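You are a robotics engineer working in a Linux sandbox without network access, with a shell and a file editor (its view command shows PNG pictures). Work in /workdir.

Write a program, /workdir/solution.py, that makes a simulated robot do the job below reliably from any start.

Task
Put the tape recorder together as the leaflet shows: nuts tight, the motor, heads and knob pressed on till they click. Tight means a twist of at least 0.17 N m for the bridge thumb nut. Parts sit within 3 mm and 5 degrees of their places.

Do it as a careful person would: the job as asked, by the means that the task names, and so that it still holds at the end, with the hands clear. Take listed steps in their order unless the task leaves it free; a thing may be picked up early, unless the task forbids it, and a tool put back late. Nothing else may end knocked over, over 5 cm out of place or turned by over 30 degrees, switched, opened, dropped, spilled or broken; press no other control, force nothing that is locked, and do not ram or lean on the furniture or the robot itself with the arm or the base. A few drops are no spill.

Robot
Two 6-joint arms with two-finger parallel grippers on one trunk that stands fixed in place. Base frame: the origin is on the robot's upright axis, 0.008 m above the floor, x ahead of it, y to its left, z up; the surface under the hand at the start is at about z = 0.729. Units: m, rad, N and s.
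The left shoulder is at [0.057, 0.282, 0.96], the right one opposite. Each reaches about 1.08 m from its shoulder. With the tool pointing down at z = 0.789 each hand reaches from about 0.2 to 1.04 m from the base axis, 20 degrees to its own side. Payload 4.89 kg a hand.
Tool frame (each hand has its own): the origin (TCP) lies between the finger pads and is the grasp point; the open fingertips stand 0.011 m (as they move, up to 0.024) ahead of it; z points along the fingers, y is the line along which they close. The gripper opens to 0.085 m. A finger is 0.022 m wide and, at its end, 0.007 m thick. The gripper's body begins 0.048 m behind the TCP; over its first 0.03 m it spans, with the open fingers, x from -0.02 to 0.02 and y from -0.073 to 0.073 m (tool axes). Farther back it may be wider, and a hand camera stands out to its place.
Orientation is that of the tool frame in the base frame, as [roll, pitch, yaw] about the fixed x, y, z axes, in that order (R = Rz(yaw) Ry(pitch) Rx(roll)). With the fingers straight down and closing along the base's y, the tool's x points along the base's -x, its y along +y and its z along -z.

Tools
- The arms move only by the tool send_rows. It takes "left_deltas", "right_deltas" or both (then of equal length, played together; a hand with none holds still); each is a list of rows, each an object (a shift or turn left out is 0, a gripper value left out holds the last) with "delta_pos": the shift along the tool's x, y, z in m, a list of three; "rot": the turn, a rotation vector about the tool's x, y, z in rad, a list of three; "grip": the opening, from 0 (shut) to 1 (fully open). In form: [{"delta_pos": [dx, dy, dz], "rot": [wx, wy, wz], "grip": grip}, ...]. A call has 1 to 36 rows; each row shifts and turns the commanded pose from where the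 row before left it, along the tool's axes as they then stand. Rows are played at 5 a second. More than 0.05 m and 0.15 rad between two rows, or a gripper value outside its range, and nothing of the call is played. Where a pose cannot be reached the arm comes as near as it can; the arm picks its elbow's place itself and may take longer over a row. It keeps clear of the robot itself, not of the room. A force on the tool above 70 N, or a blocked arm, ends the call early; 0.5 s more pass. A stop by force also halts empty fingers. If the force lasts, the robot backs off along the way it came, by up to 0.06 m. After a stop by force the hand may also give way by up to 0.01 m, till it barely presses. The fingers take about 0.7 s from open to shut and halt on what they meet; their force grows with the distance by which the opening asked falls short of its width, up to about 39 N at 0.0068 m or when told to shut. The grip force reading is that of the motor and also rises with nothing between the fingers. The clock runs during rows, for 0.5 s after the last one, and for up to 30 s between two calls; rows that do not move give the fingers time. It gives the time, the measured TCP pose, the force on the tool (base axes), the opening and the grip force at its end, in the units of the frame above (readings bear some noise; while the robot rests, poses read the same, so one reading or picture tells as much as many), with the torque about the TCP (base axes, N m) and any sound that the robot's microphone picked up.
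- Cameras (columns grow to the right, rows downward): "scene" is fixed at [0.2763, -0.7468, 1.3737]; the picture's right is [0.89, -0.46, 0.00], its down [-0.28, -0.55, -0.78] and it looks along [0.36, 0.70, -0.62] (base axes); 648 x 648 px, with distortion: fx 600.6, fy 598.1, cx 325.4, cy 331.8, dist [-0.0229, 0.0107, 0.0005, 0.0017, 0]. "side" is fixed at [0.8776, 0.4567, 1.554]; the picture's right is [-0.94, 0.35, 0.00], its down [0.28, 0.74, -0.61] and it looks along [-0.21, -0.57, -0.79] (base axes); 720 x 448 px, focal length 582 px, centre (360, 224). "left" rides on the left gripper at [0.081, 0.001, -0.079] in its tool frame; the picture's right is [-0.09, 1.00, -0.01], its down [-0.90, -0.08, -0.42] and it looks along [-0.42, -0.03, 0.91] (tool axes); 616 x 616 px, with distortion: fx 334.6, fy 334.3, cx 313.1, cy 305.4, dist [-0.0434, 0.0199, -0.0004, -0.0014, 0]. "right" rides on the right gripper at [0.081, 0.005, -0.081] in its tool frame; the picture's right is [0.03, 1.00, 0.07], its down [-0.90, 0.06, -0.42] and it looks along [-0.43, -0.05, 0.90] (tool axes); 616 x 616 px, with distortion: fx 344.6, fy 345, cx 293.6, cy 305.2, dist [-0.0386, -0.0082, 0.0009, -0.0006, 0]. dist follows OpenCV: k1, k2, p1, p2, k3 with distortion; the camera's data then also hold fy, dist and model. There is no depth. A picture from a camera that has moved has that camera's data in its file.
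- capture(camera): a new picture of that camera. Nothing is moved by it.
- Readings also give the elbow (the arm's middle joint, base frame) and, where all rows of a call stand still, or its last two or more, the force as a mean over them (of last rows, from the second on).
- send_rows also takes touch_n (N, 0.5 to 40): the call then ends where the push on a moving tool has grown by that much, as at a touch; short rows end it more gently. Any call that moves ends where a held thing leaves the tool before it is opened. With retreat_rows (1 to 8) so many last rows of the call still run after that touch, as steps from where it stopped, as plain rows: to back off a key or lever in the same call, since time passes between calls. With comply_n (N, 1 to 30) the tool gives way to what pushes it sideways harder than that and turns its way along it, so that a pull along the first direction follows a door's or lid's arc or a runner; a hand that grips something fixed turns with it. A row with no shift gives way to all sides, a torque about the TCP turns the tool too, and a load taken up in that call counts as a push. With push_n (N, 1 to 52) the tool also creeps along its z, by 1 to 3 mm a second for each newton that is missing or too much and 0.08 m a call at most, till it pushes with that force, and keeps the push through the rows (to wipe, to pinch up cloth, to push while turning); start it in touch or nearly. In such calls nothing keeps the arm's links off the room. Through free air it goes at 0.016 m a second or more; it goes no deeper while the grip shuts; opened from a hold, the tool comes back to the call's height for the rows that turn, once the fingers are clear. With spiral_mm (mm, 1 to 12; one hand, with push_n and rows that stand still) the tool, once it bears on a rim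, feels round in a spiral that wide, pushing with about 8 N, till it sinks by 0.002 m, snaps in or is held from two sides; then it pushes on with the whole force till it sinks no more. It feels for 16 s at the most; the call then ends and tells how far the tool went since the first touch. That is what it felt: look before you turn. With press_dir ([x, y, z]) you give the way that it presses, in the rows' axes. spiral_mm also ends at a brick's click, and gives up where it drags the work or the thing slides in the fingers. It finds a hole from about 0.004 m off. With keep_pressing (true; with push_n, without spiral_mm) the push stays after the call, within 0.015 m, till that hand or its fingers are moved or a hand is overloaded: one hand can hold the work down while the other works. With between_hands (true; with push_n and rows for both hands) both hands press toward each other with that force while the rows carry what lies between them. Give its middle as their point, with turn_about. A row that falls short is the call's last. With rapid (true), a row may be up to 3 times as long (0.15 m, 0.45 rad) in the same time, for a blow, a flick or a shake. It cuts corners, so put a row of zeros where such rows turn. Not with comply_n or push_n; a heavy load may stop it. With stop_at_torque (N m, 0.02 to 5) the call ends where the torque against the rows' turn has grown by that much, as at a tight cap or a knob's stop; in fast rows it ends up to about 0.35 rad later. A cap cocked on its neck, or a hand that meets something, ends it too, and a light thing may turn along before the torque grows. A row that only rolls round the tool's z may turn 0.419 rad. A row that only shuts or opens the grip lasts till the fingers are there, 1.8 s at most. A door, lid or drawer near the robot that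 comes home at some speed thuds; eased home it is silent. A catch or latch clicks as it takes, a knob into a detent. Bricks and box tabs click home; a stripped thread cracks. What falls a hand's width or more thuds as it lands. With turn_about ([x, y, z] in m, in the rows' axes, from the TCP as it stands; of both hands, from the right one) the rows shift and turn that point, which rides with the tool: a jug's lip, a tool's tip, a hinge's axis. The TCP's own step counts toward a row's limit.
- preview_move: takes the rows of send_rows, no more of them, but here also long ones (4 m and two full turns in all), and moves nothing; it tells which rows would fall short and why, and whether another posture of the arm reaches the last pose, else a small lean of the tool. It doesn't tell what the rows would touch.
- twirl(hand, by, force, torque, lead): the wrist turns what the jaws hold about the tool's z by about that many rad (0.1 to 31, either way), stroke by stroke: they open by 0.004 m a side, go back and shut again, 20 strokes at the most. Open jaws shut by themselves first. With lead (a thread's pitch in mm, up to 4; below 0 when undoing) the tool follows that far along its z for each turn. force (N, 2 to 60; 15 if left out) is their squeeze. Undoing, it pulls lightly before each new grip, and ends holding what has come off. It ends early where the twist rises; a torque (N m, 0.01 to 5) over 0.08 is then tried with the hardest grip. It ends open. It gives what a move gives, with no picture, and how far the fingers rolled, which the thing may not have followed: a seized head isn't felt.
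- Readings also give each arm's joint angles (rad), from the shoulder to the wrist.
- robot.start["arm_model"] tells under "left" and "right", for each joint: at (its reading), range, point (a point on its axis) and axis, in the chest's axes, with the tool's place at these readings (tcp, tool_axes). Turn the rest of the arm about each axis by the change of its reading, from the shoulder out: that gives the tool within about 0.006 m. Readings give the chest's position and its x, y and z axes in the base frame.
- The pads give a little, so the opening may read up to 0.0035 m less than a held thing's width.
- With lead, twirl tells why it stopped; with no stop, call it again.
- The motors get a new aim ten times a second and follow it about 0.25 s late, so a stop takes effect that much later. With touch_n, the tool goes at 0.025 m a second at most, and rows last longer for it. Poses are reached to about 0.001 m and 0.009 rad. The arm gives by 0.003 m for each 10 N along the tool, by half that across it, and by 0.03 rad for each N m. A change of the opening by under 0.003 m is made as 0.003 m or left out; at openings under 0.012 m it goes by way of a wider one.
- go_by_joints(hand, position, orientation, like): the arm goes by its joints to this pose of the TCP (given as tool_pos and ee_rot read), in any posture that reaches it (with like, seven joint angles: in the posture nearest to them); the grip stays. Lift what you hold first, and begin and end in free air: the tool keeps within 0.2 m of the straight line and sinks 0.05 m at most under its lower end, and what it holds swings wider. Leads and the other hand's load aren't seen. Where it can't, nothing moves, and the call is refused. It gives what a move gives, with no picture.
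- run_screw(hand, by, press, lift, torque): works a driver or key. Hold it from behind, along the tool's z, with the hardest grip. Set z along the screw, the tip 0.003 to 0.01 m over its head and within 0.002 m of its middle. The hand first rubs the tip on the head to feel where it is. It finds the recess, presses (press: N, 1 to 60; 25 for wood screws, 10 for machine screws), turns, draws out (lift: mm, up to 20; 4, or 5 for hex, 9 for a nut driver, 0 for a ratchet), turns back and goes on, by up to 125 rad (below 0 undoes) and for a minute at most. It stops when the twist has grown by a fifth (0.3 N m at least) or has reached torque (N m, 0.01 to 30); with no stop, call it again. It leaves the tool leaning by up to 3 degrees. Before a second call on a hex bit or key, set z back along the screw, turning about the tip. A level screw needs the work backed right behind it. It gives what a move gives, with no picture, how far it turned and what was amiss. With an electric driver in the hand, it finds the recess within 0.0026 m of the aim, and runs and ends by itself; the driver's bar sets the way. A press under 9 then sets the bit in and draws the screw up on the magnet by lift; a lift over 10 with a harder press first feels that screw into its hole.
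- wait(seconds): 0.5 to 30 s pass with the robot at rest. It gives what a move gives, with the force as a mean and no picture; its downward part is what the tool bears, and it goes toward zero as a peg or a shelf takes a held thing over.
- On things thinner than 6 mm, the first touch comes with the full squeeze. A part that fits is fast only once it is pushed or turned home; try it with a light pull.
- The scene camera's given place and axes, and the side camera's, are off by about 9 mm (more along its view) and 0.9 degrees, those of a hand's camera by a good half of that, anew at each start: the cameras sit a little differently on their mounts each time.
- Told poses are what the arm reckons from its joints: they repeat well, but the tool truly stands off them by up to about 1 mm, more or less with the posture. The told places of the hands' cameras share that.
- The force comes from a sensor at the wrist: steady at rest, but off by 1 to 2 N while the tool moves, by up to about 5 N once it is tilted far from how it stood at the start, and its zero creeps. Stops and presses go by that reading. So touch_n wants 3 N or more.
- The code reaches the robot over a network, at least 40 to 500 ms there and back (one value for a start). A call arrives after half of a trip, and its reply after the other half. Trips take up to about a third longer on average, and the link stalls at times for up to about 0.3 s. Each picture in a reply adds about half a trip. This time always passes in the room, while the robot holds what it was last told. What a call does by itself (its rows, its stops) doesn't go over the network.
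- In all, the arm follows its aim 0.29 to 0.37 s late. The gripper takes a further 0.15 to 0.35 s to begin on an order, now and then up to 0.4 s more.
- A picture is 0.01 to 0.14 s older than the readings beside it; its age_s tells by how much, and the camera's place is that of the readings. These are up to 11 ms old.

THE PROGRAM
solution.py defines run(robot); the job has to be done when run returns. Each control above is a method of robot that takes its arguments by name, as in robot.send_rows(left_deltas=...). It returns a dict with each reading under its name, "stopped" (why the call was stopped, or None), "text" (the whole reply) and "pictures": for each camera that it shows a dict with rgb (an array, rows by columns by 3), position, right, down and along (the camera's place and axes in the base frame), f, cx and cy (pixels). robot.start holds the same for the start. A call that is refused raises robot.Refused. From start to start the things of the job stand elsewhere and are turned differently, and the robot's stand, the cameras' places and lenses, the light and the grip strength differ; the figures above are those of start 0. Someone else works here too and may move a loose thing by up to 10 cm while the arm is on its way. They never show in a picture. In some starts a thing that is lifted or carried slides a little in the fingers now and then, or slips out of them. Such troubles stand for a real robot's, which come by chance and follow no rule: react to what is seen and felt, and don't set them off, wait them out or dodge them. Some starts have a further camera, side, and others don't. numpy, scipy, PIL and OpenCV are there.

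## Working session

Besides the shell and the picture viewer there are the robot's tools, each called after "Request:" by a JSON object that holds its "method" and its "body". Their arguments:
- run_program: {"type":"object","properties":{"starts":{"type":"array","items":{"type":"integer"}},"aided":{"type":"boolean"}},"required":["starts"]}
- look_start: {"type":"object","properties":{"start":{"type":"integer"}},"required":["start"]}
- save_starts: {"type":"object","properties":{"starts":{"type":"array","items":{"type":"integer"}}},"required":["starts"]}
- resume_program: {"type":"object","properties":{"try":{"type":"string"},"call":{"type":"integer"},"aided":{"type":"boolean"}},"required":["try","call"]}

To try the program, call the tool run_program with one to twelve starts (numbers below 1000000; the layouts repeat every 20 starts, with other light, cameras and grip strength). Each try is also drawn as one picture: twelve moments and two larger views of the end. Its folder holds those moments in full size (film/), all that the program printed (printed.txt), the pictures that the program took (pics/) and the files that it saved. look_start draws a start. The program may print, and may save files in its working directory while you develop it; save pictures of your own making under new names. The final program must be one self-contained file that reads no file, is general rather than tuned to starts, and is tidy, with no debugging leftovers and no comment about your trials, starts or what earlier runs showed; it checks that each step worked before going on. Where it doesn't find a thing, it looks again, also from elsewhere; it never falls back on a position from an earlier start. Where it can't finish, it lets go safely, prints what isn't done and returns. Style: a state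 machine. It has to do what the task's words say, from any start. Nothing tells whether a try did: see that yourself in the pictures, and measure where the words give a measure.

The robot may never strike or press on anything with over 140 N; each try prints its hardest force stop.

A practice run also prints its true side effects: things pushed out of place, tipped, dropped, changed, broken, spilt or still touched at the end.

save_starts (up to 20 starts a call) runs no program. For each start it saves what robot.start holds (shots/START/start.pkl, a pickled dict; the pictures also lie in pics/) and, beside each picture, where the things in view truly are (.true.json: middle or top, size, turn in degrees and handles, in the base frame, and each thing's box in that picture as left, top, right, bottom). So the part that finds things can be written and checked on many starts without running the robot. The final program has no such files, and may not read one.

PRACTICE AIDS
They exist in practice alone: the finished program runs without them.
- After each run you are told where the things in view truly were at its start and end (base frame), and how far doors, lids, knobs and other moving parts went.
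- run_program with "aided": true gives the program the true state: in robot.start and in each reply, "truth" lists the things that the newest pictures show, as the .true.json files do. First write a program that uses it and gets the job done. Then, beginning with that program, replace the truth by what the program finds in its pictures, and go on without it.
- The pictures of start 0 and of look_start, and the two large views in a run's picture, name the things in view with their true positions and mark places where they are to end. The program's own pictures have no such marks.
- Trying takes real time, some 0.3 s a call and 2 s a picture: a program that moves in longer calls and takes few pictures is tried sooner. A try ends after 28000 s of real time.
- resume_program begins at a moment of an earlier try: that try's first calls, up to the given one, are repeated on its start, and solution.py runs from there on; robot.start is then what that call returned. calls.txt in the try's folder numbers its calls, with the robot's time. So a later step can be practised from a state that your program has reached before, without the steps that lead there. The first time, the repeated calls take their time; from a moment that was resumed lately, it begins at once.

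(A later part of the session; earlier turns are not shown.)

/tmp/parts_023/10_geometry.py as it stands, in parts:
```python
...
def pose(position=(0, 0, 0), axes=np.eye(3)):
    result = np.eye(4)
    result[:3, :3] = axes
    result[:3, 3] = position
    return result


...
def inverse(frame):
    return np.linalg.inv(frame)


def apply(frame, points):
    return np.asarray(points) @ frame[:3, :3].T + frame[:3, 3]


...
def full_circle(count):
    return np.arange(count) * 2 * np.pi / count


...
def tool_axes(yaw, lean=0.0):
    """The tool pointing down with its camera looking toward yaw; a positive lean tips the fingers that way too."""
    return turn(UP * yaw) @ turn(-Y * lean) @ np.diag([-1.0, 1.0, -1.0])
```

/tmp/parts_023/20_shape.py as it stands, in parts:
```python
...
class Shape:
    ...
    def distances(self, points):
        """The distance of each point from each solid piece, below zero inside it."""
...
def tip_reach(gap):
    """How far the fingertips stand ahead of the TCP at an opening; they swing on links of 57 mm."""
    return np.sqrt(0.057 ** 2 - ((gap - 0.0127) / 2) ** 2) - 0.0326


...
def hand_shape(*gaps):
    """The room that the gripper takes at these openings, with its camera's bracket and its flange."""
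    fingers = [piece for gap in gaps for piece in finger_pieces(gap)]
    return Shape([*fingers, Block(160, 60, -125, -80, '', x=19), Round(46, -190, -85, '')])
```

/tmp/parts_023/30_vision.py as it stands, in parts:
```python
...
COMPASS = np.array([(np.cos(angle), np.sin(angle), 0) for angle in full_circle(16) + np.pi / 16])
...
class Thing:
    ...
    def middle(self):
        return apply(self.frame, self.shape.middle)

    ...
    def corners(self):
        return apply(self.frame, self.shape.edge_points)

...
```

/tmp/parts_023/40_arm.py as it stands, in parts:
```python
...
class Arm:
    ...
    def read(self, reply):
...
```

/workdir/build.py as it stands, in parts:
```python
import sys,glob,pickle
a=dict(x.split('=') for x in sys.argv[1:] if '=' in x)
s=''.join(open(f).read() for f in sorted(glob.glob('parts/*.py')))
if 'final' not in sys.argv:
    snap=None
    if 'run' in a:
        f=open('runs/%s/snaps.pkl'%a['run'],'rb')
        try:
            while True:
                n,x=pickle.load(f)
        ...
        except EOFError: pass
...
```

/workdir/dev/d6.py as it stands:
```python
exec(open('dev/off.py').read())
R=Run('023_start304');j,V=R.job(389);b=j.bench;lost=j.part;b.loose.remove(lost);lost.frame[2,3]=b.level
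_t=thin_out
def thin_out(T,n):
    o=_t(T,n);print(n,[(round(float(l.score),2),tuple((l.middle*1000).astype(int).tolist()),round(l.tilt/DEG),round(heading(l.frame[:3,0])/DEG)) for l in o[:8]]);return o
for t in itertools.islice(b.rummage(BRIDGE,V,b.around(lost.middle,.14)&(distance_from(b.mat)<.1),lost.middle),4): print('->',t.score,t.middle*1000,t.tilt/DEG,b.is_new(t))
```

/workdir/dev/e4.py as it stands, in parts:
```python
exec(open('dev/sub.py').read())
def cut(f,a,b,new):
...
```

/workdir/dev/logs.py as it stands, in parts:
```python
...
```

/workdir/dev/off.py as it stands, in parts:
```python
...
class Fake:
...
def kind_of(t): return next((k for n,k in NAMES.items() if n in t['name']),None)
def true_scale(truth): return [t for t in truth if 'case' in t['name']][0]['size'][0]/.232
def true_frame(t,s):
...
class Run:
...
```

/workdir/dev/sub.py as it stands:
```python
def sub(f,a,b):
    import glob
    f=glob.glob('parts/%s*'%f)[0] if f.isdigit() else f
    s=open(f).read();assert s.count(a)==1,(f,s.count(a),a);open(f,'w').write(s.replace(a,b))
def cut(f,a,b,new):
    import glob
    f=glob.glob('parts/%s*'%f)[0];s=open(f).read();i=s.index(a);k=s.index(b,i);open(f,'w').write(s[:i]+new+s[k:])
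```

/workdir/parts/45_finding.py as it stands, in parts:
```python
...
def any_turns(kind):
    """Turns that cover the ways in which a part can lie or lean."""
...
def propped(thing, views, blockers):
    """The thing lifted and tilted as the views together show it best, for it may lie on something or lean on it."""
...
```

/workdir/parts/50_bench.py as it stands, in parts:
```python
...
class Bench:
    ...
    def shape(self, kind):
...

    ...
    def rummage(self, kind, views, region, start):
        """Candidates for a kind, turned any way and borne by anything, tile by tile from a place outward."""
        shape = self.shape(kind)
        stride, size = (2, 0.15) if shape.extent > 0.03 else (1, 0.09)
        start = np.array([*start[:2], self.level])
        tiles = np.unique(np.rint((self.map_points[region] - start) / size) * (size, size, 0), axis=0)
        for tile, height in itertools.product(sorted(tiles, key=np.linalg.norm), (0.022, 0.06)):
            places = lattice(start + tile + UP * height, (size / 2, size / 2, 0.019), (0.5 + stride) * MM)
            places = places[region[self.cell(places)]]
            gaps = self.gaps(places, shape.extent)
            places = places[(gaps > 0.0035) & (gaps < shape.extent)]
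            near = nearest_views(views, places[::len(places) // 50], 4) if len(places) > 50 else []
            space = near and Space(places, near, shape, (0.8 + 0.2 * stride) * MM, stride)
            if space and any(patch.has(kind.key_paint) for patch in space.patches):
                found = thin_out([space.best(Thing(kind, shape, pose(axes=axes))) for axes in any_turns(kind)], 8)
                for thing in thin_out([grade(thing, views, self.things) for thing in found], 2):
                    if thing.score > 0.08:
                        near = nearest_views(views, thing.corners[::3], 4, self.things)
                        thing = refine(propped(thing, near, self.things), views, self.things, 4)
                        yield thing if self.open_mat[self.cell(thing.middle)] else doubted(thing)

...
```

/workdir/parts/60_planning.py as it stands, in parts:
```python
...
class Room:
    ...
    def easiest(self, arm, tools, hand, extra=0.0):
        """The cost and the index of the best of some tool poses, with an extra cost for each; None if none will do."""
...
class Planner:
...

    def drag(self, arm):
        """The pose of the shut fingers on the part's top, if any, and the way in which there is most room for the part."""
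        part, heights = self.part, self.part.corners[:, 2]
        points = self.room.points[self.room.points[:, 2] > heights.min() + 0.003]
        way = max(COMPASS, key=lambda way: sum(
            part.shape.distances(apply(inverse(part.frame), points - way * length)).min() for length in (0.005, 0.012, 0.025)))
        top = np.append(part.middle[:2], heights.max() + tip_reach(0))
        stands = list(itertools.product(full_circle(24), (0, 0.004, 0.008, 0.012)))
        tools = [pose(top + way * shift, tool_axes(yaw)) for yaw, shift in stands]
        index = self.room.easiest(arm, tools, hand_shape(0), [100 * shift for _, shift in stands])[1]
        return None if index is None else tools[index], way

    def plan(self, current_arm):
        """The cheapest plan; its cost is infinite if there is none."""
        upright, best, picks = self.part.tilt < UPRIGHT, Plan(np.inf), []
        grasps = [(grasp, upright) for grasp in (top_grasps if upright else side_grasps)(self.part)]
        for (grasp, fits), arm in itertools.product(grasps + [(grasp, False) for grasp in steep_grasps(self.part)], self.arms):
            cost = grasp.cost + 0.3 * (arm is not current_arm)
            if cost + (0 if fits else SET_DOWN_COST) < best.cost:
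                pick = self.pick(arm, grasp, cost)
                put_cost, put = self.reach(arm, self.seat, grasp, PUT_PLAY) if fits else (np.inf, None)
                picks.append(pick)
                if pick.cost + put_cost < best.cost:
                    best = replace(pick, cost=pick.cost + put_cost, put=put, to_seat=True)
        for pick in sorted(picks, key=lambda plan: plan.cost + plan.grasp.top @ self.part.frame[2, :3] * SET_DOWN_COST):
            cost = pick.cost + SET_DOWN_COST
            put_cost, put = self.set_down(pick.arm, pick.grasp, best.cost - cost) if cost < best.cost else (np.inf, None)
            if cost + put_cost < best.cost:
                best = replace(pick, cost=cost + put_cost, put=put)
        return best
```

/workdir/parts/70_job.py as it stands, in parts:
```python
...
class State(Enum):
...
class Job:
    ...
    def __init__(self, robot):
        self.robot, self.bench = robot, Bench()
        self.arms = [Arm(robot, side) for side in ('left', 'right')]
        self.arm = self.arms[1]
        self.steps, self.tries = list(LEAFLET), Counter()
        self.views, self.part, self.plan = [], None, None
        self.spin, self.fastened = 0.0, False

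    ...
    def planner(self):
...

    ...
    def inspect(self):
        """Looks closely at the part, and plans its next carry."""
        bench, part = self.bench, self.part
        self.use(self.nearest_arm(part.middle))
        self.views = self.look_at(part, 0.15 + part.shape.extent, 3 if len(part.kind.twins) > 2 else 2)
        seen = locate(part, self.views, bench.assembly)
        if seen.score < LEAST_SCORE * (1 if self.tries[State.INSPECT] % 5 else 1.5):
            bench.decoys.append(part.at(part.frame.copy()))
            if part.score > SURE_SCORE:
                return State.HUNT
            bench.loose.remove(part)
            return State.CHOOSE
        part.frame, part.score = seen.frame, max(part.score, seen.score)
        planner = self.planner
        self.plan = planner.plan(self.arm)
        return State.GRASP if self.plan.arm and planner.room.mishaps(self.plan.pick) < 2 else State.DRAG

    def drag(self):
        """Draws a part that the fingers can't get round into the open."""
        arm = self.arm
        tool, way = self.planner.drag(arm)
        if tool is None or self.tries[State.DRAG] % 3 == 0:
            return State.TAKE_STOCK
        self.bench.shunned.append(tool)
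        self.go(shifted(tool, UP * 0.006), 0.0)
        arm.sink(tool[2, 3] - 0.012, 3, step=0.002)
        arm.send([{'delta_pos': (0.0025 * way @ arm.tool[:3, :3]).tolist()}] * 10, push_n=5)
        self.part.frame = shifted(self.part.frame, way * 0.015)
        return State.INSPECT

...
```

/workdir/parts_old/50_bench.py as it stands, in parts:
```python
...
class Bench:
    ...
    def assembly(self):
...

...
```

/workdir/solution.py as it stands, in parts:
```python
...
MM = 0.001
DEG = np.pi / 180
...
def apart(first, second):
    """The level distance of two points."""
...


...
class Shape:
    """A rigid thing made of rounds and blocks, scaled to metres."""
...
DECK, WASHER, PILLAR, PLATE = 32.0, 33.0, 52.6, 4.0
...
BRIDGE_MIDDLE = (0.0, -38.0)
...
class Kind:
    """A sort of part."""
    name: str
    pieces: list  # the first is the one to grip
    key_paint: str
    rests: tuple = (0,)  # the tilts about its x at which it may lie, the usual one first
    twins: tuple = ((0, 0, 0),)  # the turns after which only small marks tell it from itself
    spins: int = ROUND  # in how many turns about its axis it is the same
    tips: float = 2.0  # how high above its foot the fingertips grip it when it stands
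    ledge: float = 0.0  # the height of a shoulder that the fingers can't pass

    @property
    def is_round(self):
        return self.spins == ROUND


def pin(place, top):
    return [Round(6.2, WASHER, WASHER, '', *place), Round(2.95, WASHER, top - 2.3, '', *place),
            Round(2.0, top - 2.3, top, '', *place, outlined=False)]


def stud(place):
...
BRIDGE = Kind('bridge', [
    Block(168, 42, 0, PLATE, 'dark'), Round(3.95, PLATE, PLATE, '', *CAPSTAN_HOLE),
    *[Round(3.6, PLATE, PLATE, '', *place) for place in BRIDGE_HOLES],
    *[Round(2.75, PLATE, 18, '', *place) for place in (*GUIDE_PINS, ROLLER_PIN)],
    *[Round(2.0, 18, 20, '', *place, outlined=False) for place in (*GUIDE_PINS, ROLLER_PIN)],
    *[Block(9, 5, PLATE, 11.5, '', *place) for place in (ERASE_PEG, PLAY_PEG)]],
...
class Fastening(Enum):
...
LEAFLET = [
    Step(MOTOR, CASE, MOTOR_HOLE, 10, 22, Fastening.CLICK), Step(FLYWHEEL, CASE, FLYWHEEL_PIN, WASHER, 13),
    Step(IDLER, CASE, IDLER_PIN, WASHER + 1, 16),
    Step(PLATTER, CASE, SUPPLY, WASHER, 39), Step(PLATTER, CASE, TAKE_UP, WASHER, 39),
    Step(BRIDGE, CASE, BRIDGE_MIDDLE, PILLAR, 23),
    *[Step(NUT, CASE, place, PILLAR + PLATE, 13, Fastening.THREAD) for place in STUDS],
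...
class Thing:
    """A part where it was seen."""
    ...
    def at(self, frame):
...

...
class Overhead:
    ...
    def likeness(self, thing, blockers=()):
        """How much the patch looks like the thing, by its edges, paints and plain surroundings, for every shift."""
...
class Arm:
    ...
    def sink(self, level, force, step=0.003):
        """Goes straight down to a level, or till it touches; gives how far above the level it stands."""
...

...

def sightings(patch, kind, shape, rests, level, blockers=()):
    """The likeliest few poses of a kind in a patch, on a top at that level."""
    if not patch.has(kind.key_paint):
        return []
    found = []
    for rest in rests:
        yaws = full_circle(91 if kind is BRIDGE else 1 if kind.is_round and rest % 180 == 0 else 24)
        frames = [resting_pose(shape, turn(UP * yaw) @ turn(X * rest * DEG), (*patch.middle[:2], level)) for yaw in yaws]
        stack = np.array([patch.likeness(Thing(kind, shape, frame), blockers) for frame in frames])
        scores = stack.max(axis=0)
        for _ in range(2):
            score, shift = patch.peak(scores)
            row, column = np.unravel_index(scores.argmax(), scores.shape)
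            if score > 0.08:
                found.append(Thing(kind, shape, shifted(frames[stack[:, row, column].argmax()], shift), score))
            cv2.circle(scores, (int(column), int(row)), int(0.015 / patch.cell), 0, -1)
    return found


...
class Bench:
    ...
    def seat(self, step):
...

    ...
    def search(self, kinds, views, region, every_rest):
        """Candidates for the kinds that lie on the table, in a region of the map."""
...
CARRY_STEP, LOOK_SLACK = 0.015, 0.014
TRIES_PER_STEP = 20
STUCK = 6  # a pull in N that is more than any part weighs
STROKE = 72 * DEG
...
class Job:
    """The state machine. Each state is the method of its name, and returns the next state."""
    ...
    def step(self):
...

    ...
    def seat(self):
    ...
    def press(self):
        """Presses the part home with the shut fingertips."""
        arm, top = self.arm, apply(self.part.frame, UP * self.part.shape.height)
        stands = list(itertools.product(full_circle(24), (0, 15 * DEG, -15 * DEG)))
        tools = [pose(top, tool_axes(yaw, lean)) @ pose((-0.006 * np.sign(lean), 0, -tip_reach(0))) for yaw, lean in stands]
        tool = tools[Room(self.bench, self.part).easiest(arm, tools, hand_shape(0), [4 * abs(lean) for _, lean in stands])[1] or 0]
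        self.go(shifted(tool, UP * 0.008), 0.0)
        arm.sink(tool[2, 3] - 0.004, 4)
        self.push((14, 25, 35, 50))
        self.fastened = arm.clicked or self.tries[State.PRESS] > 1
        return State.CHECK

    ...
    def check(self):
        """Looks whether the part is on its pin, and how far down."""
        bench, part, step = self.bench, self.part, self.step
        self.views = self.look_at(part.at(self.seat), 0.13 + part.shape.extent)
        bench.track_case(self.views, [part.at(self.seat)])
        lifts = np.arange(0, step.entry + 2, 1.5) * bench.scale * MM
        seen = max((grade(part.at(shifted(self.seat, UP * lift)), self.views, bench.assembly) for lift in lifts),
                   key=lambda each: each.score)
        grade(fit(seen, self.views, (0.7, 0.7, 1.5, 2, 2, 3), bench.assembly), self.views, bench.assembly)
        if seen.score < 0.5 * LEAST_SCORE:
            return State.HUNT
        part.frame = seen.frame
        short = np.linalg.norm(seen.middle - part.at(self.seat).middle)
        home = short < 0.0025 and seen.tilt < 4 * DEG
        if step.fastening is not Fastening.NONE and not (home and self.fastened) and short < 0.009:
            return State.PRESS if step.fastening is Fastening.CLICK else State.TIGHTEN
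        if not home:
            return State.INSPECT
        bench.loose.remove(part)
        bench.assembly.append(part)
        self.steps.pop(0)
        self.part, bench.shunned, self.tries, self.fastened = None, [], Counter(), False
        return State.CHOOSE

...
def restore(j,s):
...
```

```bash
cd /workdir && cat > /tmp/e.py <<'E'
exec(open('dev/sub.py').read())
sub('50',"""for axes in any_turns(kind)], 8)
""","""for axes in any_turns(kind)], 8)
                found = [propped(thing, near, ()) for thing in found] if stride > 1 else found
""")
E
python /tmp/e.py; time python dev/d6.py | grep -v "^8"
```

```text
2 [(0.15, (630, 92, 794), 26, -47), (0.13, (614, 110, 783), 21, -44)]
-> 0.37287624677022296 [633.4  92.1 794.9] 24.67262170111277 True
-> 0.13119240601857504 [613.7 112.3 784.4] 20.05978023312042 True
2 [(0.26, (632, 92, 797), 27, -43), (0.12, (622, 120, 782), 30, 138)]
-> 0.371557076772054 [633.4  92.  794.9] 24.702956165376847 True
-> 0.11471754312515259 [621.1 120.7 784.6] 39.265559790758445 True
real	0m34.050s
user	0m33.462s
sys	0m0.459s
```

```bash
cd /workdir && python build.py run=023_start301 call=843 until=9
```

```text
INSPECT
2138 lines
```

Request:
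{"method": "resume_program", "body": {"try": "023_start301", "call": 843, "aided": true}}

```text
start 301: the program ran to its end; ended at 1821 s after 62 calls; force stops 0; side effects: none; picture: runs/024_start301/film.png
truly, at the start (base frame, m): tape recorder case middle [0.636, 0.173, 0.778], turned -77.0 degrees; capstan flywheel middle [0.724, 0.495, 0.763], turned 103.0 degrees; idler wheel middle [0.5, -0.103, 0.749], turned -115.0 degrees; reel platter middle [0.509, 0.018, 0.752], turned 124.0 degrees; reel platter middle [0.636, 0.387, 0.752], turned 92.0 degrees; head bridge middle [0.482, 0.148, 0.762], turned -76.0 degrees; pinch roller middle [0.453, 0.016, 0.749], turned -81.0 degrees; tape guide middle [0.786, 0.066, 0.75], turned 140.0 degrees; tape guide middle [0.579, 0.358, 0.75], turned 102.0 degrees; full tape reel middle [0.599, -0.117, 0.749], turned 10.0 degrees; empty tape reel middle [0.811, -0.031, 0.749], turned 127.0 degrees; tape motor middle [0.636, 0.447, 0.758], turned 46.0 degrees; bridge thumb nut middle [0.707, -0.003, 0.75], turned 81.0 degrees; bridge thumb nut middle [0.49, 0.328, 0.75], turned 95.0 degrees; erase head middle [0.398, 0.266, 0.749], turned 177.0 degrees; play head middle [0.754, 0.042, 0.749], turned -178.0 degrees
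truly, at the end (base frame, m): tape recorder case middle [0.635, 0.173, 0.778], turned -77.0 degrees; capstan flywheel middle [0.618, 0.135, 0.796], turned 22.0 degrees; idler wheel middle [0.622, 0.176, 0.783], turned -58.0 degrees; reel platter middle [0.663, 0.23, 0.785], turned 135.0 degrees; reel platter middle [0.685, 0.135, 0.785], turned -175.0 degrees; head bridge middle [0.599, 0.164, 0.803], turned -77.0 degrees; pinch roller middle [0.453, 0.016, 0.749], turned -81.0 degrees; tape guide middle [0.786, 0.066, 0.75], turned 140.0 degrees; tape guide middle [0.579, 0.358, 0.75], turned 102.0 degrees; full tape reel middle [0.599, -0.117, 0.749], turned 10.0 degrees; empty tape reel middle [0.811, -0.031, 0.749], turned 127.0 degrees; tape motor middle [0.625, 0.198, 0.771], turned 89.0 degrees; bridge thumb nut middle [0.613, 0.096, 0.805], turned -71.0 degrees; bridge thumb nut middle [0.581, 0.232, 0.805], turned 163.0 degrees; erase head middle [0.398, 0.266, 0.749], turned 177.0 degrees; play head middle [0.607, 0.166, 0.807], turned 103.0 degrees
Not fitted: erase head, tape guide, tape guide, pinch roller, empty reel, full reel, knob
left 7 t1821 play head:INSPECT>DRAG
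```

```bash
cd /workdir && d=$(ls -d runs/* | tail -1); echo $d; grep -v "CHOOSE>\|RECOVER>" $d/trace.txt | cut -c1-230 | head -14
```

```text
runs/024_start301
0 t1721 play head INSPECT>DRAG: loc s0.38 (-0.2 0.2 0.2) tilt 0 turn 2; plan inf 2s TRUE (0.5 -0.7 0.6) t0 y0
12 t1739 play head DRAG>INSPECT: sink 12.2T; push5 dz0.1 F[-1.  3.  4.] TRUE (1.6 -8.9 0.6) t0 y0
17 t1760 play head INSPECT>GRASP: loc s0.58 (1.8 -8.9 0.0) tilt 1 turn 1; plan 0.7 left seat g0.0 lean 1>1 0s TRUE (-0.3 -0.1 0.6) t0 y0
29 t1779 play head GRASP>AIM: fit play (0.2 -0.1 0.0) <-0.0 0.1 0.8>; s0.53 TRUE (-0.0 0.9 8.6) t0 y179
37 t1793 play head AIM>INSERT: case (-0.6 -0.4 0.4) -0.1 s0.57 ; case (-0.1 0.2 0.1) 0.0 s0.63 ; fit brid (-0.0 -0.1 0.2) <0.4 -0.1 0.1>; held s0.45 (0.1 -0.0 0.0) TRUE (0.1 -0.6 0.9) t2 y-179
47 t1806 play head INSERT>CHECK: settle1 (0.2 0.3 0.1); sink 6.3T; HEARD snap; push14 dz-4.4 F[ 1. -1. 14.] CLICK TRUE (0.5 -0.2 1.0) t1 y-179
52 t1816 play head CHECK>CHOOSE: case (0.3 -0.2 -0.2) 0.0 s0.60 ; fit play (-0.2 -0.0 -0.1) <-0.7 0.7 0.4>; s0.40
60 t1821 erase head LEAVE>END: 
```

```bash
cd /workdir; python build.py run=023_start302 call=1041
```

```text
INSPECT
2138 lines
```

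Request:
{"method": "resume_program", "body": {"try": "023_start302", "call": 1041, "aided": true}}

```text
start 302: the program ran to its end; ended at 3206 s after 459 calls; force stops 0; side effects: none; picture: runs/025_start302/film.png
truly, at the start (base frame, m): tape recorder case middle [0.653, 0.117, 0.774], turned -75.0 degrees; capstan flywheel middle [0.727, 0.399, 0.759], turned 121.0 degrees; idler wheel middle [0.636, -0.242, 0.745], turned -154.0 degrees; reel platter middle [0.657, 0.375, 0.748], turned -166.0 degrees; reel platter middle [0.518, -0.117, 0.748], turned 172.0 degrees; head bridge middle [0.508, 0.011, 0.758], turned -74.0 degrees; pinch roller middle [0.634, 0.254, 0.745], turned 23.0 degrees; tape guide middle [0.604, -0.27, 0.746], turned 166.0 degrees; tape guide middle [0.611, 0.309, 0.746], turned -52.0 degrees; full tape reel middle [0.812, 0.063, 0.745], turned 0.0 degrees; empty tape reel middle [0.789, -0.081, 0.745], turned 62.0 degrees; tape motor middle [0.726, 0.311, 0.754], turned 40.0 degrees; bridge thumb nut middle [0.458, -0.025, 0.746], turned -31.0 degrees; bridge thumb nut middle [0.667, -0.094, 0.746], turned -37.0 degrees; erase head middle [0.514, -0.207, 0.745], turned 147.0 degrees; play head middle [0.725, -0.234, 0.745], turned 4.0 degrees
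truly, at the end (base frame, m): tape recorder case middle [0.651, 0.117, 0.774], turned -75.0 degrees; capstan flywheel middle [0.635, 0.079, 0.792], turned 145.0 degrees; idler wheel middle [0.638, 0.119, 0.778], turned -63.0 degrees; reel platter middle [0.677, 0.174, 0.78], turned 179.0 degrees; reel platter middle [0.702, 0.081, 0.78], turned 177.0 degrees; head bridge middle [0.614, 0.107, 0.799], turned -75.0 degrees; pinch roller middle [0.622, 0.075, 0.8], turned 81.0 degrees; tape guide middle [0.641, 0.058, 0.8], turned -118.0 degrees; tape guide middle [0.614, 0.159, 0.8], turned -149.0 degrees; full tape reel middle [0.676, 0.174, 0.795], turned 14.0 degrees; empty tape reel middle [0.702, 0.081, 0.795], turned 79.0 degrees; tape motor middle [0.639, 0.141, 0.766], turned -172.0 degrees; bridge thumb nut middle [0.595, 0.173, 0.801], turned 142.0 degrees; bridge thumb nut middle [0.631, 0.039, 0.801], turned -158.0 degrees; erase head middle [0.615, 0.135, 0.803], turned 105.0 degrees; play head middle [0.622, 0.109, 0.802], turned -75.0 degrees
Not fitted: knob
left 1 t3205 knob:INSPECT>DRAG*15 knob:GRASP>RECOVER*3 knob:DRAG>TAKE_STOCK*5
```

```bash
cd /workdir && d=$(ls -d runs/* | tail -1); echo $d; grep -v "CHOOSE>\|RECOVER>" $d/trace.txt | cut -c1-190 | head -24; python build.py run=023_start304 call=389 until=6
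```

```text
runs/025_start302
0 t2260 knob INSPECT>DRAG: loc s0.35 (0.3 0.0 0.2) tilt 180 turn 1; plan inf 1s
8 t2276 knob DRAG>INSPECT: sink 12.2T; push5 dz-5.6 F[-1. -0. -1.]
13 t2289 knob INSPECT>DRAG: loc s0.31 (3.5 13.0 -0.1) tilt 179 turn 1; plan inf 1s
21 t2308 knob DRAG>INSPECT: sink 12.1T; push5 dz-12.0 F[-0. -1. -0.]
26 t2320 knob INSPECT>GRASP: loc s0.39 (1.1 12.5 0.2) tilt 180 turn 1; plan 13.4 left mat g0.5 lean 0>0 2s
34 t2342 knob GRASP>RECOVER: fit knob (0.5 -0.1 0.0) <0.0 0.0 -0.0>; s0.28
45 t2356 knob INSPECT>DRAG: loc s0.34 (-0.3 -0.0 -0.0) tilt 180 turn 1; plan inf 1s
53 t2356 knob DRAG>TAKE_STOCK: 
53 t2450 knob TAKE_STOCK>CHOOSE: case (-0.4 -0.1 0.0) -0.1 s0.71 ; stock 1; seek 9s 0.44(658.1 28.0 39.3) t179 0.09(690.6 156.5 61.0) t68
111 t2479 knob INSPECT>DRAG: loc s0.36 (-0.2 -0.1 -0.3) tilt 179 turn 2; plan inf 1s
119 t2496 knob DRAG>INSPECT: sink 12.5T; push5 dz-3.5 F[-1. -0.  2.]
124 t2508 knob INSPECT>DRAG: loc s0.40 (3.4 14.5 0.3) tilt 180 turn 0; plan inf 1s
132 t2529 knob DRAG>INSPECT: sink 12.1T; push5 dz-4.8 F[-1. -0.  2.]
137 t2541 knob INSPECT>GRASP: loc s0.47 (-1.1 19.3 -0.2) tilt 180 turn 180; plan 9.2 right mat g0.1 lean 41>49 2s
145 t2562 knob GRASP>RECOVER: fit knob (-0.1 -0.1 0.0) <0.1 -0.1 -0.0>; s0.33
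156 t2577 knob INSPECT>DRAG: loc s0.39 (-0.0 0.8 0.1) tilt 179 turn 180; plan inf 1s
164 t2577 knob DRAG>TAKE_STOCK: 
164 t2668 knob TAKE_STOCK>CHOOSE: case (0.1 0.6 0.3) 0.1 s0.69 ; stock 1; seek 11s 0.44(654.3 33.5 39.3) t180 0.14(688.2 164.2 73.5) t112
222 t2704 knob INSPECT>GRASP: loc s0.45 (0.1 -0.6 -0.4) tilt 179 turn 1; plan 12.8 right mat g0.1 lean 49>41 2s
230 t2729 knob GRASP>RECOVER: fit knob (0.2 0.7 0.2) <-0.0 0.0 -0.1>; s0.23
239 t2744 knob INSPECT>DRAG: loc s0.40 (-0.3 -0.6 0.4) tilt 179 turn 1; plan 13.3 right mat g0.1 lean 41>49 1s
247 t2762 knob DRAG>INSPECT: sink 13.5T; push5 dz-5.6 F[-0. -1.  2.]
252 t2774 knob INSPECT>DRAG: loc s0.45 (-3.2 14.5 -0.3) tilt 180 turn 180; plan 14.3 right mat g0.1 lean 49>41 2s
260 t2792 knob DRAG>INSPECT: sink 12.1T; push5 dz-3.6 F[-0. -1.  2.]
HUNT
2138 lines
```

Request:
{"method": "resume_program", "body": {"try": "023_start304", "call": 389, "aided": true}}

```text
start 304: the program ran to its end; ended at 884 s after 52 calls; force stops 0; side effects: none; picture: runs/026_start304/film.png
truly, at the start (base frame, m): tape recorder case middle [0.743, 0.084, 0.784], turned -103.0 degrees; capstan flywheel middle [0.764, 0.282, 0.768], turned 78.0 degrees; idler wheel middle [0.534, -0.117, 0.753], turned 90.0 degrees; reel platter middle [0.598, -0.07, 0.756], turned -167.0 degrees; reel platter middle [0.748, -0.082, 0.756], turned 11.0 degrees; head bridge middle [0.548, 0.066, 0.766], turned -82.0 degrees; pinch roller middle [0.576, -0.236, 0.753], turned -46.0 degrees; tape guide middle [0.55, 0.18, 0.754], turned 96.0 degrees; tape guide middle [0.87, 0.033, 0.754], turned 108.0 degrees; full tape reel middle [0.677, -0.154, 0.753], turned -130.0 degrees; empty tape reel middle [0.852,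 -0.141, 0.753], turned 48.0 degrees; tape motor middle [0.622, 0.28, 0.762], turned 46.0 degrees; bridge thumb nut middle [0.951, 0.295, 0.754], turned 44.0 degrees; bridge thumb nut middle [0.539, 0.304, 0.754], turned 6.0 degrees; erase head middle [0.599, -0.128, 0.753], turned -104.0 degrees; play head middle [0.563, 0.403, 0.753], turned 59.0 degrees
truly, at the end (base frame, m): tape recorder case middle [0.743, 0.084, 0.784], turned -103.0 degrees; capstan flywheel middle [0.708, 0.056, 0.805], turned 61.0 degrees; idler wheel middle [0.732, 0.094, 0.79], turned 119.0 degrees; reel platter middle [0.774, 0.023, 0.792], turned -103.0 degrees; reel platter middle [0.798, 0.126, 0.792], turned 89.0 degrees; head bridge middle [0.704, 0.093, 0.812], turned -103.0 degrees; pinch roller middle [0.576, -0.236, 0.753], turned -46.0 degrees; tape guide middle [0.55, 0.18, 0.754], turned 96.0 degrees; tape guide middle [0.87, 0.033, 0.754], turned 108.0 degrees; full tape reel middle [0.677, -0.154, 0.753], turned -130.0 degrees; empty tape reel middle [0.852, -0.141, 0.753], turned 48.0 degrees; tape motor middle [0.745, 0.114, 0.777], turned 64.0 degrees; bridge thumb nut middle [0.951, 0.295, 0.754], turned 44.0 degrees; bridge thumb nut middle [0.539, 0.304, 0.754], turned 6.0 degrees; erase head middle [0.599, -0.128, 0.753], turned -104.0 degrees; play head middle [0.563, 0.403, 0.753], turned 59.0 degrees
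Not fitted: thumb nut, thumb nut, play head, erase head, tape guide, tape guide, pinch roller, empty reel, full reel, knob
left 10 t884
```

```bash
cd /workdir && d=$(ls -d runs/* | tail -1); echo $d; grep -v "CHOOSE>\|RECOVER>" $d/trace.txt | cut -c1-190 | head -14
```

```text
runs/026_start304
0 t785 bridge HUNT>CHOOSE: case (-0.5 -0.2 0.1) -0.1 s0.64 ; seek 25s 0.37(633.4 92.1 48.1) t25 0.15(625.9 121.9 32.5) t33 0.09(596.9 76.5 8.2) t5 0.08(586.4 92.8 14.4) t21
12 t824 bridge INSPECT>GRASP: loc s0.42 (0.3 0.2 -0.1) tilt 25 turn 0; plan 1.4 left seat g0.8 lean 25>0 1s TRUE (-0.7 -0.3 -0.7) t25 y0
20 t840 bridge GRASP>AIM: fit brid (0.1 0.1 0.0) <0.2 0.1 0.1>; s0.43 TRUE (-0.6 -0.4 7.4) t25 y0
28 t854 bridge AIM>INSERT: case (0.3 0.4 -0.1) 0.0 s0.71 ; case (0.2 -0.2 0.1) -0.0 s0.71 ; held s0.43 (0.2 0.1 0.0) TRUE (-0.6 0.5 -0.9) t0 y0
37 t864 bridge INSERT>CHECK: settle3 (-0.1 -0.7 0.1); sink 2.5 TRUE (-0.0 0.3 -1.2) t0 y0
42 t876 bridge CHECK>CHOOSE: case (-0.4 -0.1 0.3) -0.0 s0.69 ; fit brid (0.5 -0.6 0.3) <-0.2 -0.6 0.0>; s0.41
50 t884 thumb nut LEAVE>END: 
```

```bash
cd /workdir && cat > /tmp/e.py <<'E'
exec(open('dev/sub.py').read())
cut('60',"    def drag(self, arm):","    def plan(self, current_arm):",'''    def drag(self, arm, rank):
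        """The pose of the shut fingers on the part's top, if any, and a way to draw it; rank zero has the most room."""
        part, heights = self.part, self.part.corners[:, 2]
        points = self.room.points[self.room.points[:, 2] > heights.min() + 0.003]

        def room_along(way):
            return sum(part.shape.distances(apply(inverse(part.frame), points - way * length)).min()
                       for length in (0.005, 0.012, 0.025))

        way = sorted(COMPASS, key=room_along, reverse=True)[rank]
        top = np.append(part.middle[:2], heights.max() + tip_reach(0))
        stands = list(itertools.product(full_circle(24), [0 * X, *0.006 * COMPASS[::2], *0.012 * COMPASS]))
        tools = [pose(top + shift, tool_axes(yaw)) for yaw, shift in stands]
        costs = [100 * np.linalg.norm(shift + 0.002 * way) for _, shift in stands]
        index = self.room.easiest(arm, tools, hand_shape(0), costs)[1]
        return None if index is None else tools[index], way

''')
sub('70',"""        arm = self.arm
        tool, way = self.planner.drag(arm)
        if tool is None or self.tries[State.DRAG] % 3 == 0:
""","""        arm, rank = self.arm, (self.tries[State.DRAG] - 1) % 8
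        tool, way = self.planner.drag(arm, rank)
        if tool is None or rank == 2:
""")
sub('70',"* 10, push_n=5)","* 10, push_n=5 + rank)")
E
python /tmp/e.py; python build.py run=023_start302 call=1041; python dev/calls.py 025_start302 39-42 | cut -c1-170;  python dev/calls.py 025_start302 149-153 | cut -c1-170
```

```text
INSPECT
2143 lines
40 l5 d[ -0.4  -0.3 -21.9] r[-0.1  0.2  0.1] g[] touch=6 -> [658.3  27.2 800.1] [ -0.3   0.1 -45.5] F [-0.3 -0.7 -0.4] Tz-0.04 gap 30.7 0N  
41 l1 d[0. 0. 0.] r[0. 0. 0.] g[10.2] -> [658.2  27.1 800.1] [ -0.3   0.1 -46.1] F [-0.4 -0.8 -0.8] Tz-0.04 gap 19.2 36N  
42 l3 d[0. 0. 8.] r[ 0. -0. -0.] g[] -> [658.   27.4 804.5] [ -0.3  -0.  -46.1] F [ -0.6  -0.2 -10. ] Tz-0.07 gap 19.2 36N  
150 capture
151 r6 d[  0.3   0.3 -26.6] r[ 0.1 -0.   0.1] g[] touch=6 -> [665.4  21.  796.9] [-26.7  26.5 135.2] F [-0.7 -1.1  1.9] Tz-0.11 gap 31.4 0N  
152 r1 d[0. 0. 0.] r[0. 0. 0.] g[10.2] -> [665.5  21.  797. ] [-26.6  26.6 135.1] F [-0.5 -1.2  2.1] Tz-0.10 gap 18.9 35N  
153 r3 d[-0.   0.1  8. ] r[ 0.  0. -0.] g[] -> [665.1  21.5 802.6] [-26.5  26.2 135.2] F [-1.6 -2.4 -7.2] Tz-0.05 gap 18.9 36N  
```

Request:
{"method": "resume_program", "body": {"try": "023_start302", "call": 1041, "aided": true}}

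```text
start 302: the program ran to its end; ended at 2455 s after 98 calls; force stops 0; side effects: none; picture: runs/027_start302/film.png
truly, at the start (base frame, m): tape recorder case middle [0.653, 0.117, 0.774], turned -75.0 degrees; capstan flywheel middle [0.727, 0.399, 0.759], turned 121.0 degrees; idler wheel middle [0.636, -0.242, 0.745], turned -154.0 degrees; reel platter middle [0.657, 0.375, 0.748], turned -166.0 degrees; reel platter middle [0.518, -0.117, 0.748], turned 172.0 degrees; head bridge middle [0.508, 0.011, 0.758], turned -74.0 degrees; pinch roller middle [0.634, 0.254, 0.745], turned 23.0 degrees; tape guide middle [0.604, -0.27, 0.746], turned 166.0 degrees; tape guide middle [0.611, 0.309, 0.746], turned -52.0 degrees; full tape reel middle [0.812, 0.063, 0.745], turned 0.0 degrees; empty tape reel middle [0.789, -0.081, 0.745], turned 62.0 degrees; tape motor middle [0.726, 0.311, 0.754], turned 40.0 degrees; bridge thumb nut middle [0.458, -0.025, 0.746], turned -31.0 degrees; bridge thumb nut middle [0.667, -0.094, 0.746], turned -37.0 degrees; erase head middle [0.514, -0.207, 0.745], turned 147.0 degrees; play head middle [0.725, -0.234, 0.745], turned 4.0 degrees
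truly, at the end (base frame, m): tape recorder case middle [0.651, 0.116, 0.774], turned -75.0 degrees; capstan flywheel middle [0.635, 0.078, 0.792], turned 145.0 degrees; idler wheel middle [0.638, 0.119, 0.778], turned -63.0 degrees; reel platter middle [0.677, 0.173, 0.78], turned 179.0 degrees; reel platter middle [0.702, 0.081, 0.78], turned 177.0 degrees; head bridge middle [0.615, 0.107, 0.799], turned -75.0 degrees; pinch roller middle [0.622, 0.075, 0.8], turned 81.0 degrees; tape guide middle [0.641, 0.058, 0.8], turned -118.0 degrees; tape guide middle [0.614, 0.158, 0.8], turned -149.0 degrees; full tape reel middle [0.677, 0.173, 0.795], turned 14.0 degrees; empty tape reel middle [0.702, 0.081, 0.795], turned 79.0 degrees; tape motor middle [0.639, 0.141, 0.766], turned -172.0 degrees; bridge thumb nut middle [0.595, 0.173, 0.801], turned 142.0 degrees; bridge thumb nut middle [0.631, 0.039, 0.801], turned -158.0 degrees; erase head middle [0.615, 0.135, 0.803], turned 105.0 degrees; play head middle [0.622, 0.109, 0.802], turned -75.0 degrees
left 0 t2455 knob:INSPECT>DRAG
```

```bash
cd /workdir && d=$(ls -d runs/* | tail -1); echo $d; grep -v "CHOOSE>\|RECOVER>" $d/trace.txt | cut -c1-150 | head -36
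```

```text
runs/027_start302
0 t2260 knob INSPECT>DRAG: loc s0.36 (0.2 0.1 0.3) tilt 179 turn 1; plan inf 1s
8 t2279 knob DRAG>INSPECT: sink 12.0T; push5 dz0.0 F[-1. -0.  6.]
13 t2290 knob INSPECT>GRASP: loc s0.35 (2.7 3.1 0.0) tilt 179 turn 154; plan 10.6 right mat g0.1 lean 49>41 2s
21 t2317 knob GRASP>SET_DOWN: fit knob (0.3 0.2 0.4) <-0.1 -0.1 -0.0>; s0.28
31 t2328 knob SET_DOWN>INSPECT: sink 12.3T
36 t2341 knob INSPECT>GRASP: loc s0.52 (-1.1 -1.3 -0.5) tilt 89 turn 1; plan 3.2 right mat g0.1 lean 48>41 1s
44 t2362 knob GRASP>SET_DOWN: fit knob (-0.1 -0.0 -0.1) <0.0 -0.0 -0.0>; s0.34
52 t2372 knob SET_DOWN>INSPECT: sink 12.3T
57 t2385 knob INSPECT>GRASP: loc s0.63 (-0.0 0.1 -0.8) tilt 1 turn 1; plan 0.1 right seat g0.0 lean 1>0 0s
65 t2404 knob GRASP>AIM: fit knob (0.5 -0.4 0.0) <0.0 -0.0 0.0>; s0.49
73 t2419 knob AIM>INSERT: case (-0.2 -0.2 0.4) 0.2 s0.66 ; case (-0.2 0.1 -0.1) 0.1 s0.60 ; held s0.32 (-0.1 -0.0 0.1)
82 t2435 knob INSERT>CHECK: settle1 (-0.4 -0.1 0.5); sink 3.9T; push14 dz-0.2 F[-2. -0. 14.]; HEARD snap; push22 dz-0.9 F[-3.  1. 22.] CLICK
88 t2447 knob CHECK>CHOOSE: case (0.3 -0.1 0.1) -0.2 s0.53 ; fit knob (-0.1 0.0 0.6) <-0.5 -1.1 -0.0>; s0.45
96 t2455 - LEAVE>END: 
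```

```bash
cd /workdir && cat > dev/mg.py <<'E'
exec(open('dev/off.py').read())
import re,collections
S=collections.defaultdict(list);T=collections.defaultdict(list);C=collections.defaultdict(list)
for r in sorted(g for p in sys.argv[1:] for g in glob.glob('runs/%s*'%p)):
    R=Run(r[5:]);j=Job(Fake(R.L[0][2]));restore(j,R.S[-1][1]);b=j.bench
    for l in R.T:
        if 'CHECK>CHOOSE' in l: C[re.search(r't\d+ (.*) CHECK',l)[1]].append(float(re.findall(r'; s(\d\.\d+)',l)[-1]))
    for st,t in zip(LEAFLET,b.assembly[1:]): S[t.kind.name].append((1000*np.linalg.norm(t.middle-t.at(b.seat(st)).middle),t.tilt/DEG))
    if j.steps: continue
    tr=[t for x in R.L[-40:] for t in x[2].get('truth') or []][::-1];c=next(t for t in tr if 'case' in t['name']);s=true_scale([c]);F=true_frame(c,s);F[2,3]=c['centre'][2]-c['size'][2]/2
    for st in LEAFLET:
        p=np.array([*st.place,st.level+Shape(st.kind.pieces).height*500])+(np.array([*BRIDGE_MIDDLE,PILLAR]) if st.holder is BRIDGE else 0);w=apply(F,p*s*MM)
        m=[t for t in tr if kind_of(t) is st.kind and apart(t['centre'],w)<.02]
        if m: T[st.kind.name].append((1000*apart(m[0]['centre'],w),1000*(m[0]['centre'][2]-w[2]),m[0]['tilt']))
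for k in S:
    t=np.array(T[k] or [[np.nan]*3]);print('%-12s n%d seen short/tilt max'%(k,len(S[k])),np.max(S[k],0),'min score',min(C[k]),'| true xy %.1f z %.1f..%.1f tilt %.0f'%(t[:,0].max(),t[:,1].min(),t[:,1].max(),t[:,2].max()))
E
python dev/mg.py 019 022 023; python build.py final; awk 'length>120' solution.py | wc -l; python -m pyflakes solution.py 2>&1 | head
```

```text
motor        n35 seen short/tilt max [0.7 0.9] min score 0.44 | true xy 1.4 z -1.4..0.8 tilt 0
flywheel     n35 seen short/tilt max [1.2 1. ] min score 0.48 | true xy 1.5 z 0.2..1.7 tilt 0
idler        n35 seen short/tilt max [1.1 1.6] min score 0.37 | true xy 1.6 z 0.1..2.0 tilt 0
platter      n67 seen short/tilt max [1.4 1. ] min score 0.42 | true xy 1.8 z 0.1..1.9 tilt 0
bridge       n32 seen short/tilt max [1.1 1.2] min score 0.33 | true xy 1.5 z -1.3..0.2 tilt 0
thumb nut    n62 seen short/tilt max [0.8 2.7] min score 0.33 | true xy 1.7 z -0.4..1.4 tilt 0
play head    n29 seen short/tilt max [1.6 2.4] min score 0.29 | true xy 1.7 z -0.4..1.9 tilt 1
erase head   n29 seen short/tilt max [1.4 2.3] min score 0.27 | true xy 2.2 z -0.4..2.5 tilt 1
tape guide   n58 seen short/tilt max [1.5 3.2] min score 0.18 | true xy 2.2 z -0.6..0.8 tilt 0
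pinch roller n29 seen short/tilt max [1.  1.2] min score 0.35 | true xy 1.5 z -0.2..1.4 tilt 0
empty reel   n29 seen short/tilt max [1.4 0.9] min score 0.24 | true xy 2.1 z 0.5..1.9 tilt 0
full reel    n29 seen short/tilt max [1.  1.1] min score 0.39 | true xy 1.9 z 0.5..1.9 tilt 0
knob         n28 seen short/tilt max [1.4 1.4] min score 0.4 | true xy nan z nan..nan tilt nan
2024 lines
29
python3.13: No module named pyflakes
```

```bash
cd /workdir && cat > /tmp/e.py <<'E'
exec(open('dev/sub.py').read())
sub('70',"""    @property
    def planner(self):""","""    @property
    def shortfall(self):
        return np.linalg.norm(self.part.middle - self.part.at(self.seat).middle)

    @property
    def is_home(self):
        return self.shortfall < HOME_DISTANCE and self.part.tilt < HOME_TILT

    @property
    def planner(self):""")
sub('70',"TRIES_PER_STEP = 20\n","HOME_DISTANCE, HOME_TILT = 0.0025, 5 * DEG\nTRIES_PER_STEP = 20\n")
sub('70',"""        short = np.linalg.norm(seen.middle - part.at(self.seat).middle)
        home = short < 0.0025 and seen.tilt < 4 * DEG
        if step.fastening is not Fastening.NONE and not (home and self.fastened) and short < 0.009:
""","""        if step.fastening is not Fastening.NONE and not (self.is_home and self.fastened) and self.shortfall < 0.009:
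""")
sub('70',"        if not home:\n","        if not self.is_home:\n")
sub('70',"        planner = self.planner\n","        if self.is_home:\n            return State.CHECK\n        planner = self.planner\n")
sub('70',"""        arm.sink(tool[2, 3] - 0.004, 4)
""","""        arm.clicked = False
        arm.sink(tool[2, 3] - 0.004, 4)
""")
sub('45',"def sightings(patch, kind, shape, rests, level, blockers=()):","def sightings(patch, kind, shape, rests, level):")
sub('45',"patch.likeness(Thing(kind, shape, frame), blockers) for frame","patch.likeness(Thing(kind, shape, frame)) for frame")
E
python /tmp/e.py; awk 'length>120{print FILENAME":"FNR": "$0}' parts/*.py | sed 's/^parts\/\([0-9]*\)_[a-z]*.py/\1/'; python build.py final; python - <<'E'
import ast,re,collections
s=open('solution.py').read();t=ast.parse(s);w=collections.Counter(re.findall(r'\w+',s))
for n in ast.walk(t):
    if isinstance(n,(ast.FunctionDef,ast.ClassDef)) and w[n.name]<2: print('unused def',n.name)
    if isinstance(n,ast.Name) and isinstance(n.ctx,ast.Store) and w[n.id]<2: print('unused',n.id)
    if isinstance(n,ast.FunctionDef):
        L={x.id for x in ast.walk(n) if isinstance(x,ast.Name) and isinstance(x.ctx,ast.Load)}
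        u=({x.id for x in ast.walk(n) if isinstance(x,ast.Name) and isinstance(x.ctx,ast.Store)}|{a.arg for a in n.args.args})-L-{'_','self'}
        if u: print(n.name,u)
E
```

```text
25:82: PLATTER = Kind('platter', [Round(19.7, 0, 12, 'blue'), Round(8.6, 12, 18, 'blue'), *bore(3.1, 18)], 'blue', (0, 90, 180))
30:78:         offsets = np.where(found, steps[best[1]] + (before - after) / 4 / np.minimum(before - 2 * peak + after, -1e-6), 0)
30:192:             for value, (low, high), soft in zip(((hue + 60) % 360 - 60, saturation, brightness), PAINTS[name], SOFTNESS):
40:52:         self.force, self.gap, self.stopped = np.array(reading('ft_force')), reading('finger_gap'), reply['stopped'] or ''
45:155:         frames = [resting_pose(shape, turn(UP * yaw) @ turn(X * rest * DEG), (*patch.middle[:2], level)) for yaw in yaws]
45:194:         return replace(thing, frame=shifted(thing.frame, self.places[scores.argmax()] - self.middle), score=scores.max())
45:209:             for yaw in full_circle(max(1, round(20 * np.sin(tilt)))) for roll in full_circle(1 if kind.is_round else 6) / 2]
45:221:         best = max(last, *[space.best(last.turned(turn(step * times)), blockers) for step in steps for times in (1, -1, 2, -2)],
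45:258:     return max(fitted(0 * UP, (0.6, 0.2, 0.2), 0), *[fitted(UP * slide, (0.3, 0.2, 3), 0.04) for slide in range(-10, 11, 2)],
45:294:     """For each leaning board, such as the leaflet: points that fill it from the foot up, and points it may still reach."""
45:311:         rows = np.array([feet + slope * (1, 1, part) * rise for rise in np.arange(0, 0.33, step) for part in (1, 0.6, 0.3)])
50:82:         return tuple(np.clip(np.rint((place - self.map_points[0, 0]).T[:2] / MAP_CELL).astype(int), 0, len(self.bare) - 1))
50:143:             things = things[:2] if kind is BRIDGE else [weighed(grade(thing, views, self.assembly)) for thing in things[:20]]
50:144:             found += [weighed(refine(thing, views, self.assembly, 1)) for thing in thin_out(things, 4) if thing.score > 0.1]
50:174:             gaps[near] = np.minimum(gaps[near], thing.shape.distances(apply(inverse(thing.frame), points[near])).min(axis=1))
60:51:         """Poses that lead up and across to above the goal; nearer to the robot where the leaflet or the reach asks for it."""
60:155:     """Slanting grasps by which a quarter turn of the hand stands up a part that lies, or lays down one that is upside down."""
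60:192:                     yield Grasp(tool, width, up, cost + abs(lean) + 100 * (abs(shift) + deepest - depth + apart(middle, UP) / 3))
60:201:         self.seat_costs = {arm: min(self.reach(arm, seat, grasp, PUT_PLAY)[0] + grasp.cost for grasp in top_grasps(part))
60:225:         picks = [self.reach(arm, frame, grasp, PICK_PLAY)[0] + grasp.cost for arm in self.arms for grasp in side_grasps(part)]
60:268:         for (grasp, fits), arm in itertools.product(grasps + [(grasp, False) for grasp in steep_grasps(self.part)], self.arms):
60:278:             put_cost, put = self.set_down(pick.arm, pick.grasp, best.cost - cost) if cost < best.cost else (np.inf, None)
70:111:         way = Room(self.bench, self.load and self.part).way(arm, goal, hand_shape(round(max(arm.gap, gap or 0), 2)), self.load)
70:112:         if not (arm.move(way[0], step=CARRY_STEP) and arm.move(*way[1:], step=CARRY_STEP if self.load else ROW_STEP, gap=gap)
70:155:         stir = [{'delta_pos': (2 * MM * step @ axes).tolist()} for step in np.diff(COMPASS, axis=0, prepend=0, append=0)]
70:241:         bench.seek(lost.kind, self.views, bench.around(lost.middle, 0.14) & (distance_from(bench.mat) < 0.1), lost.middle)
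70:365:         tools = [pose(top, tool_axes(yaw, lean)) @ pose((-0.006 * np.sign(lean), 0, -tip_reach(0))) for yaw, lean in stands]
70:366:         tool = tools[Room(self.bench, self.part).easiest(arm, tools, hand_shape(0), [4 * abs(lean) for _, lean in stands])[1] or 0]
70:395:             arm.send([grip_row(width + 0.006), *roll_rows(back, 4), STILL, grip_row(width - 0.002), *roll_rows(STROKE, 4)],
2034 lines
unused def choose
unused def hunt
unused def inspect
unused def aim
unused def insert
unused def press
unused def tighten
unused def check
unused def recover
```

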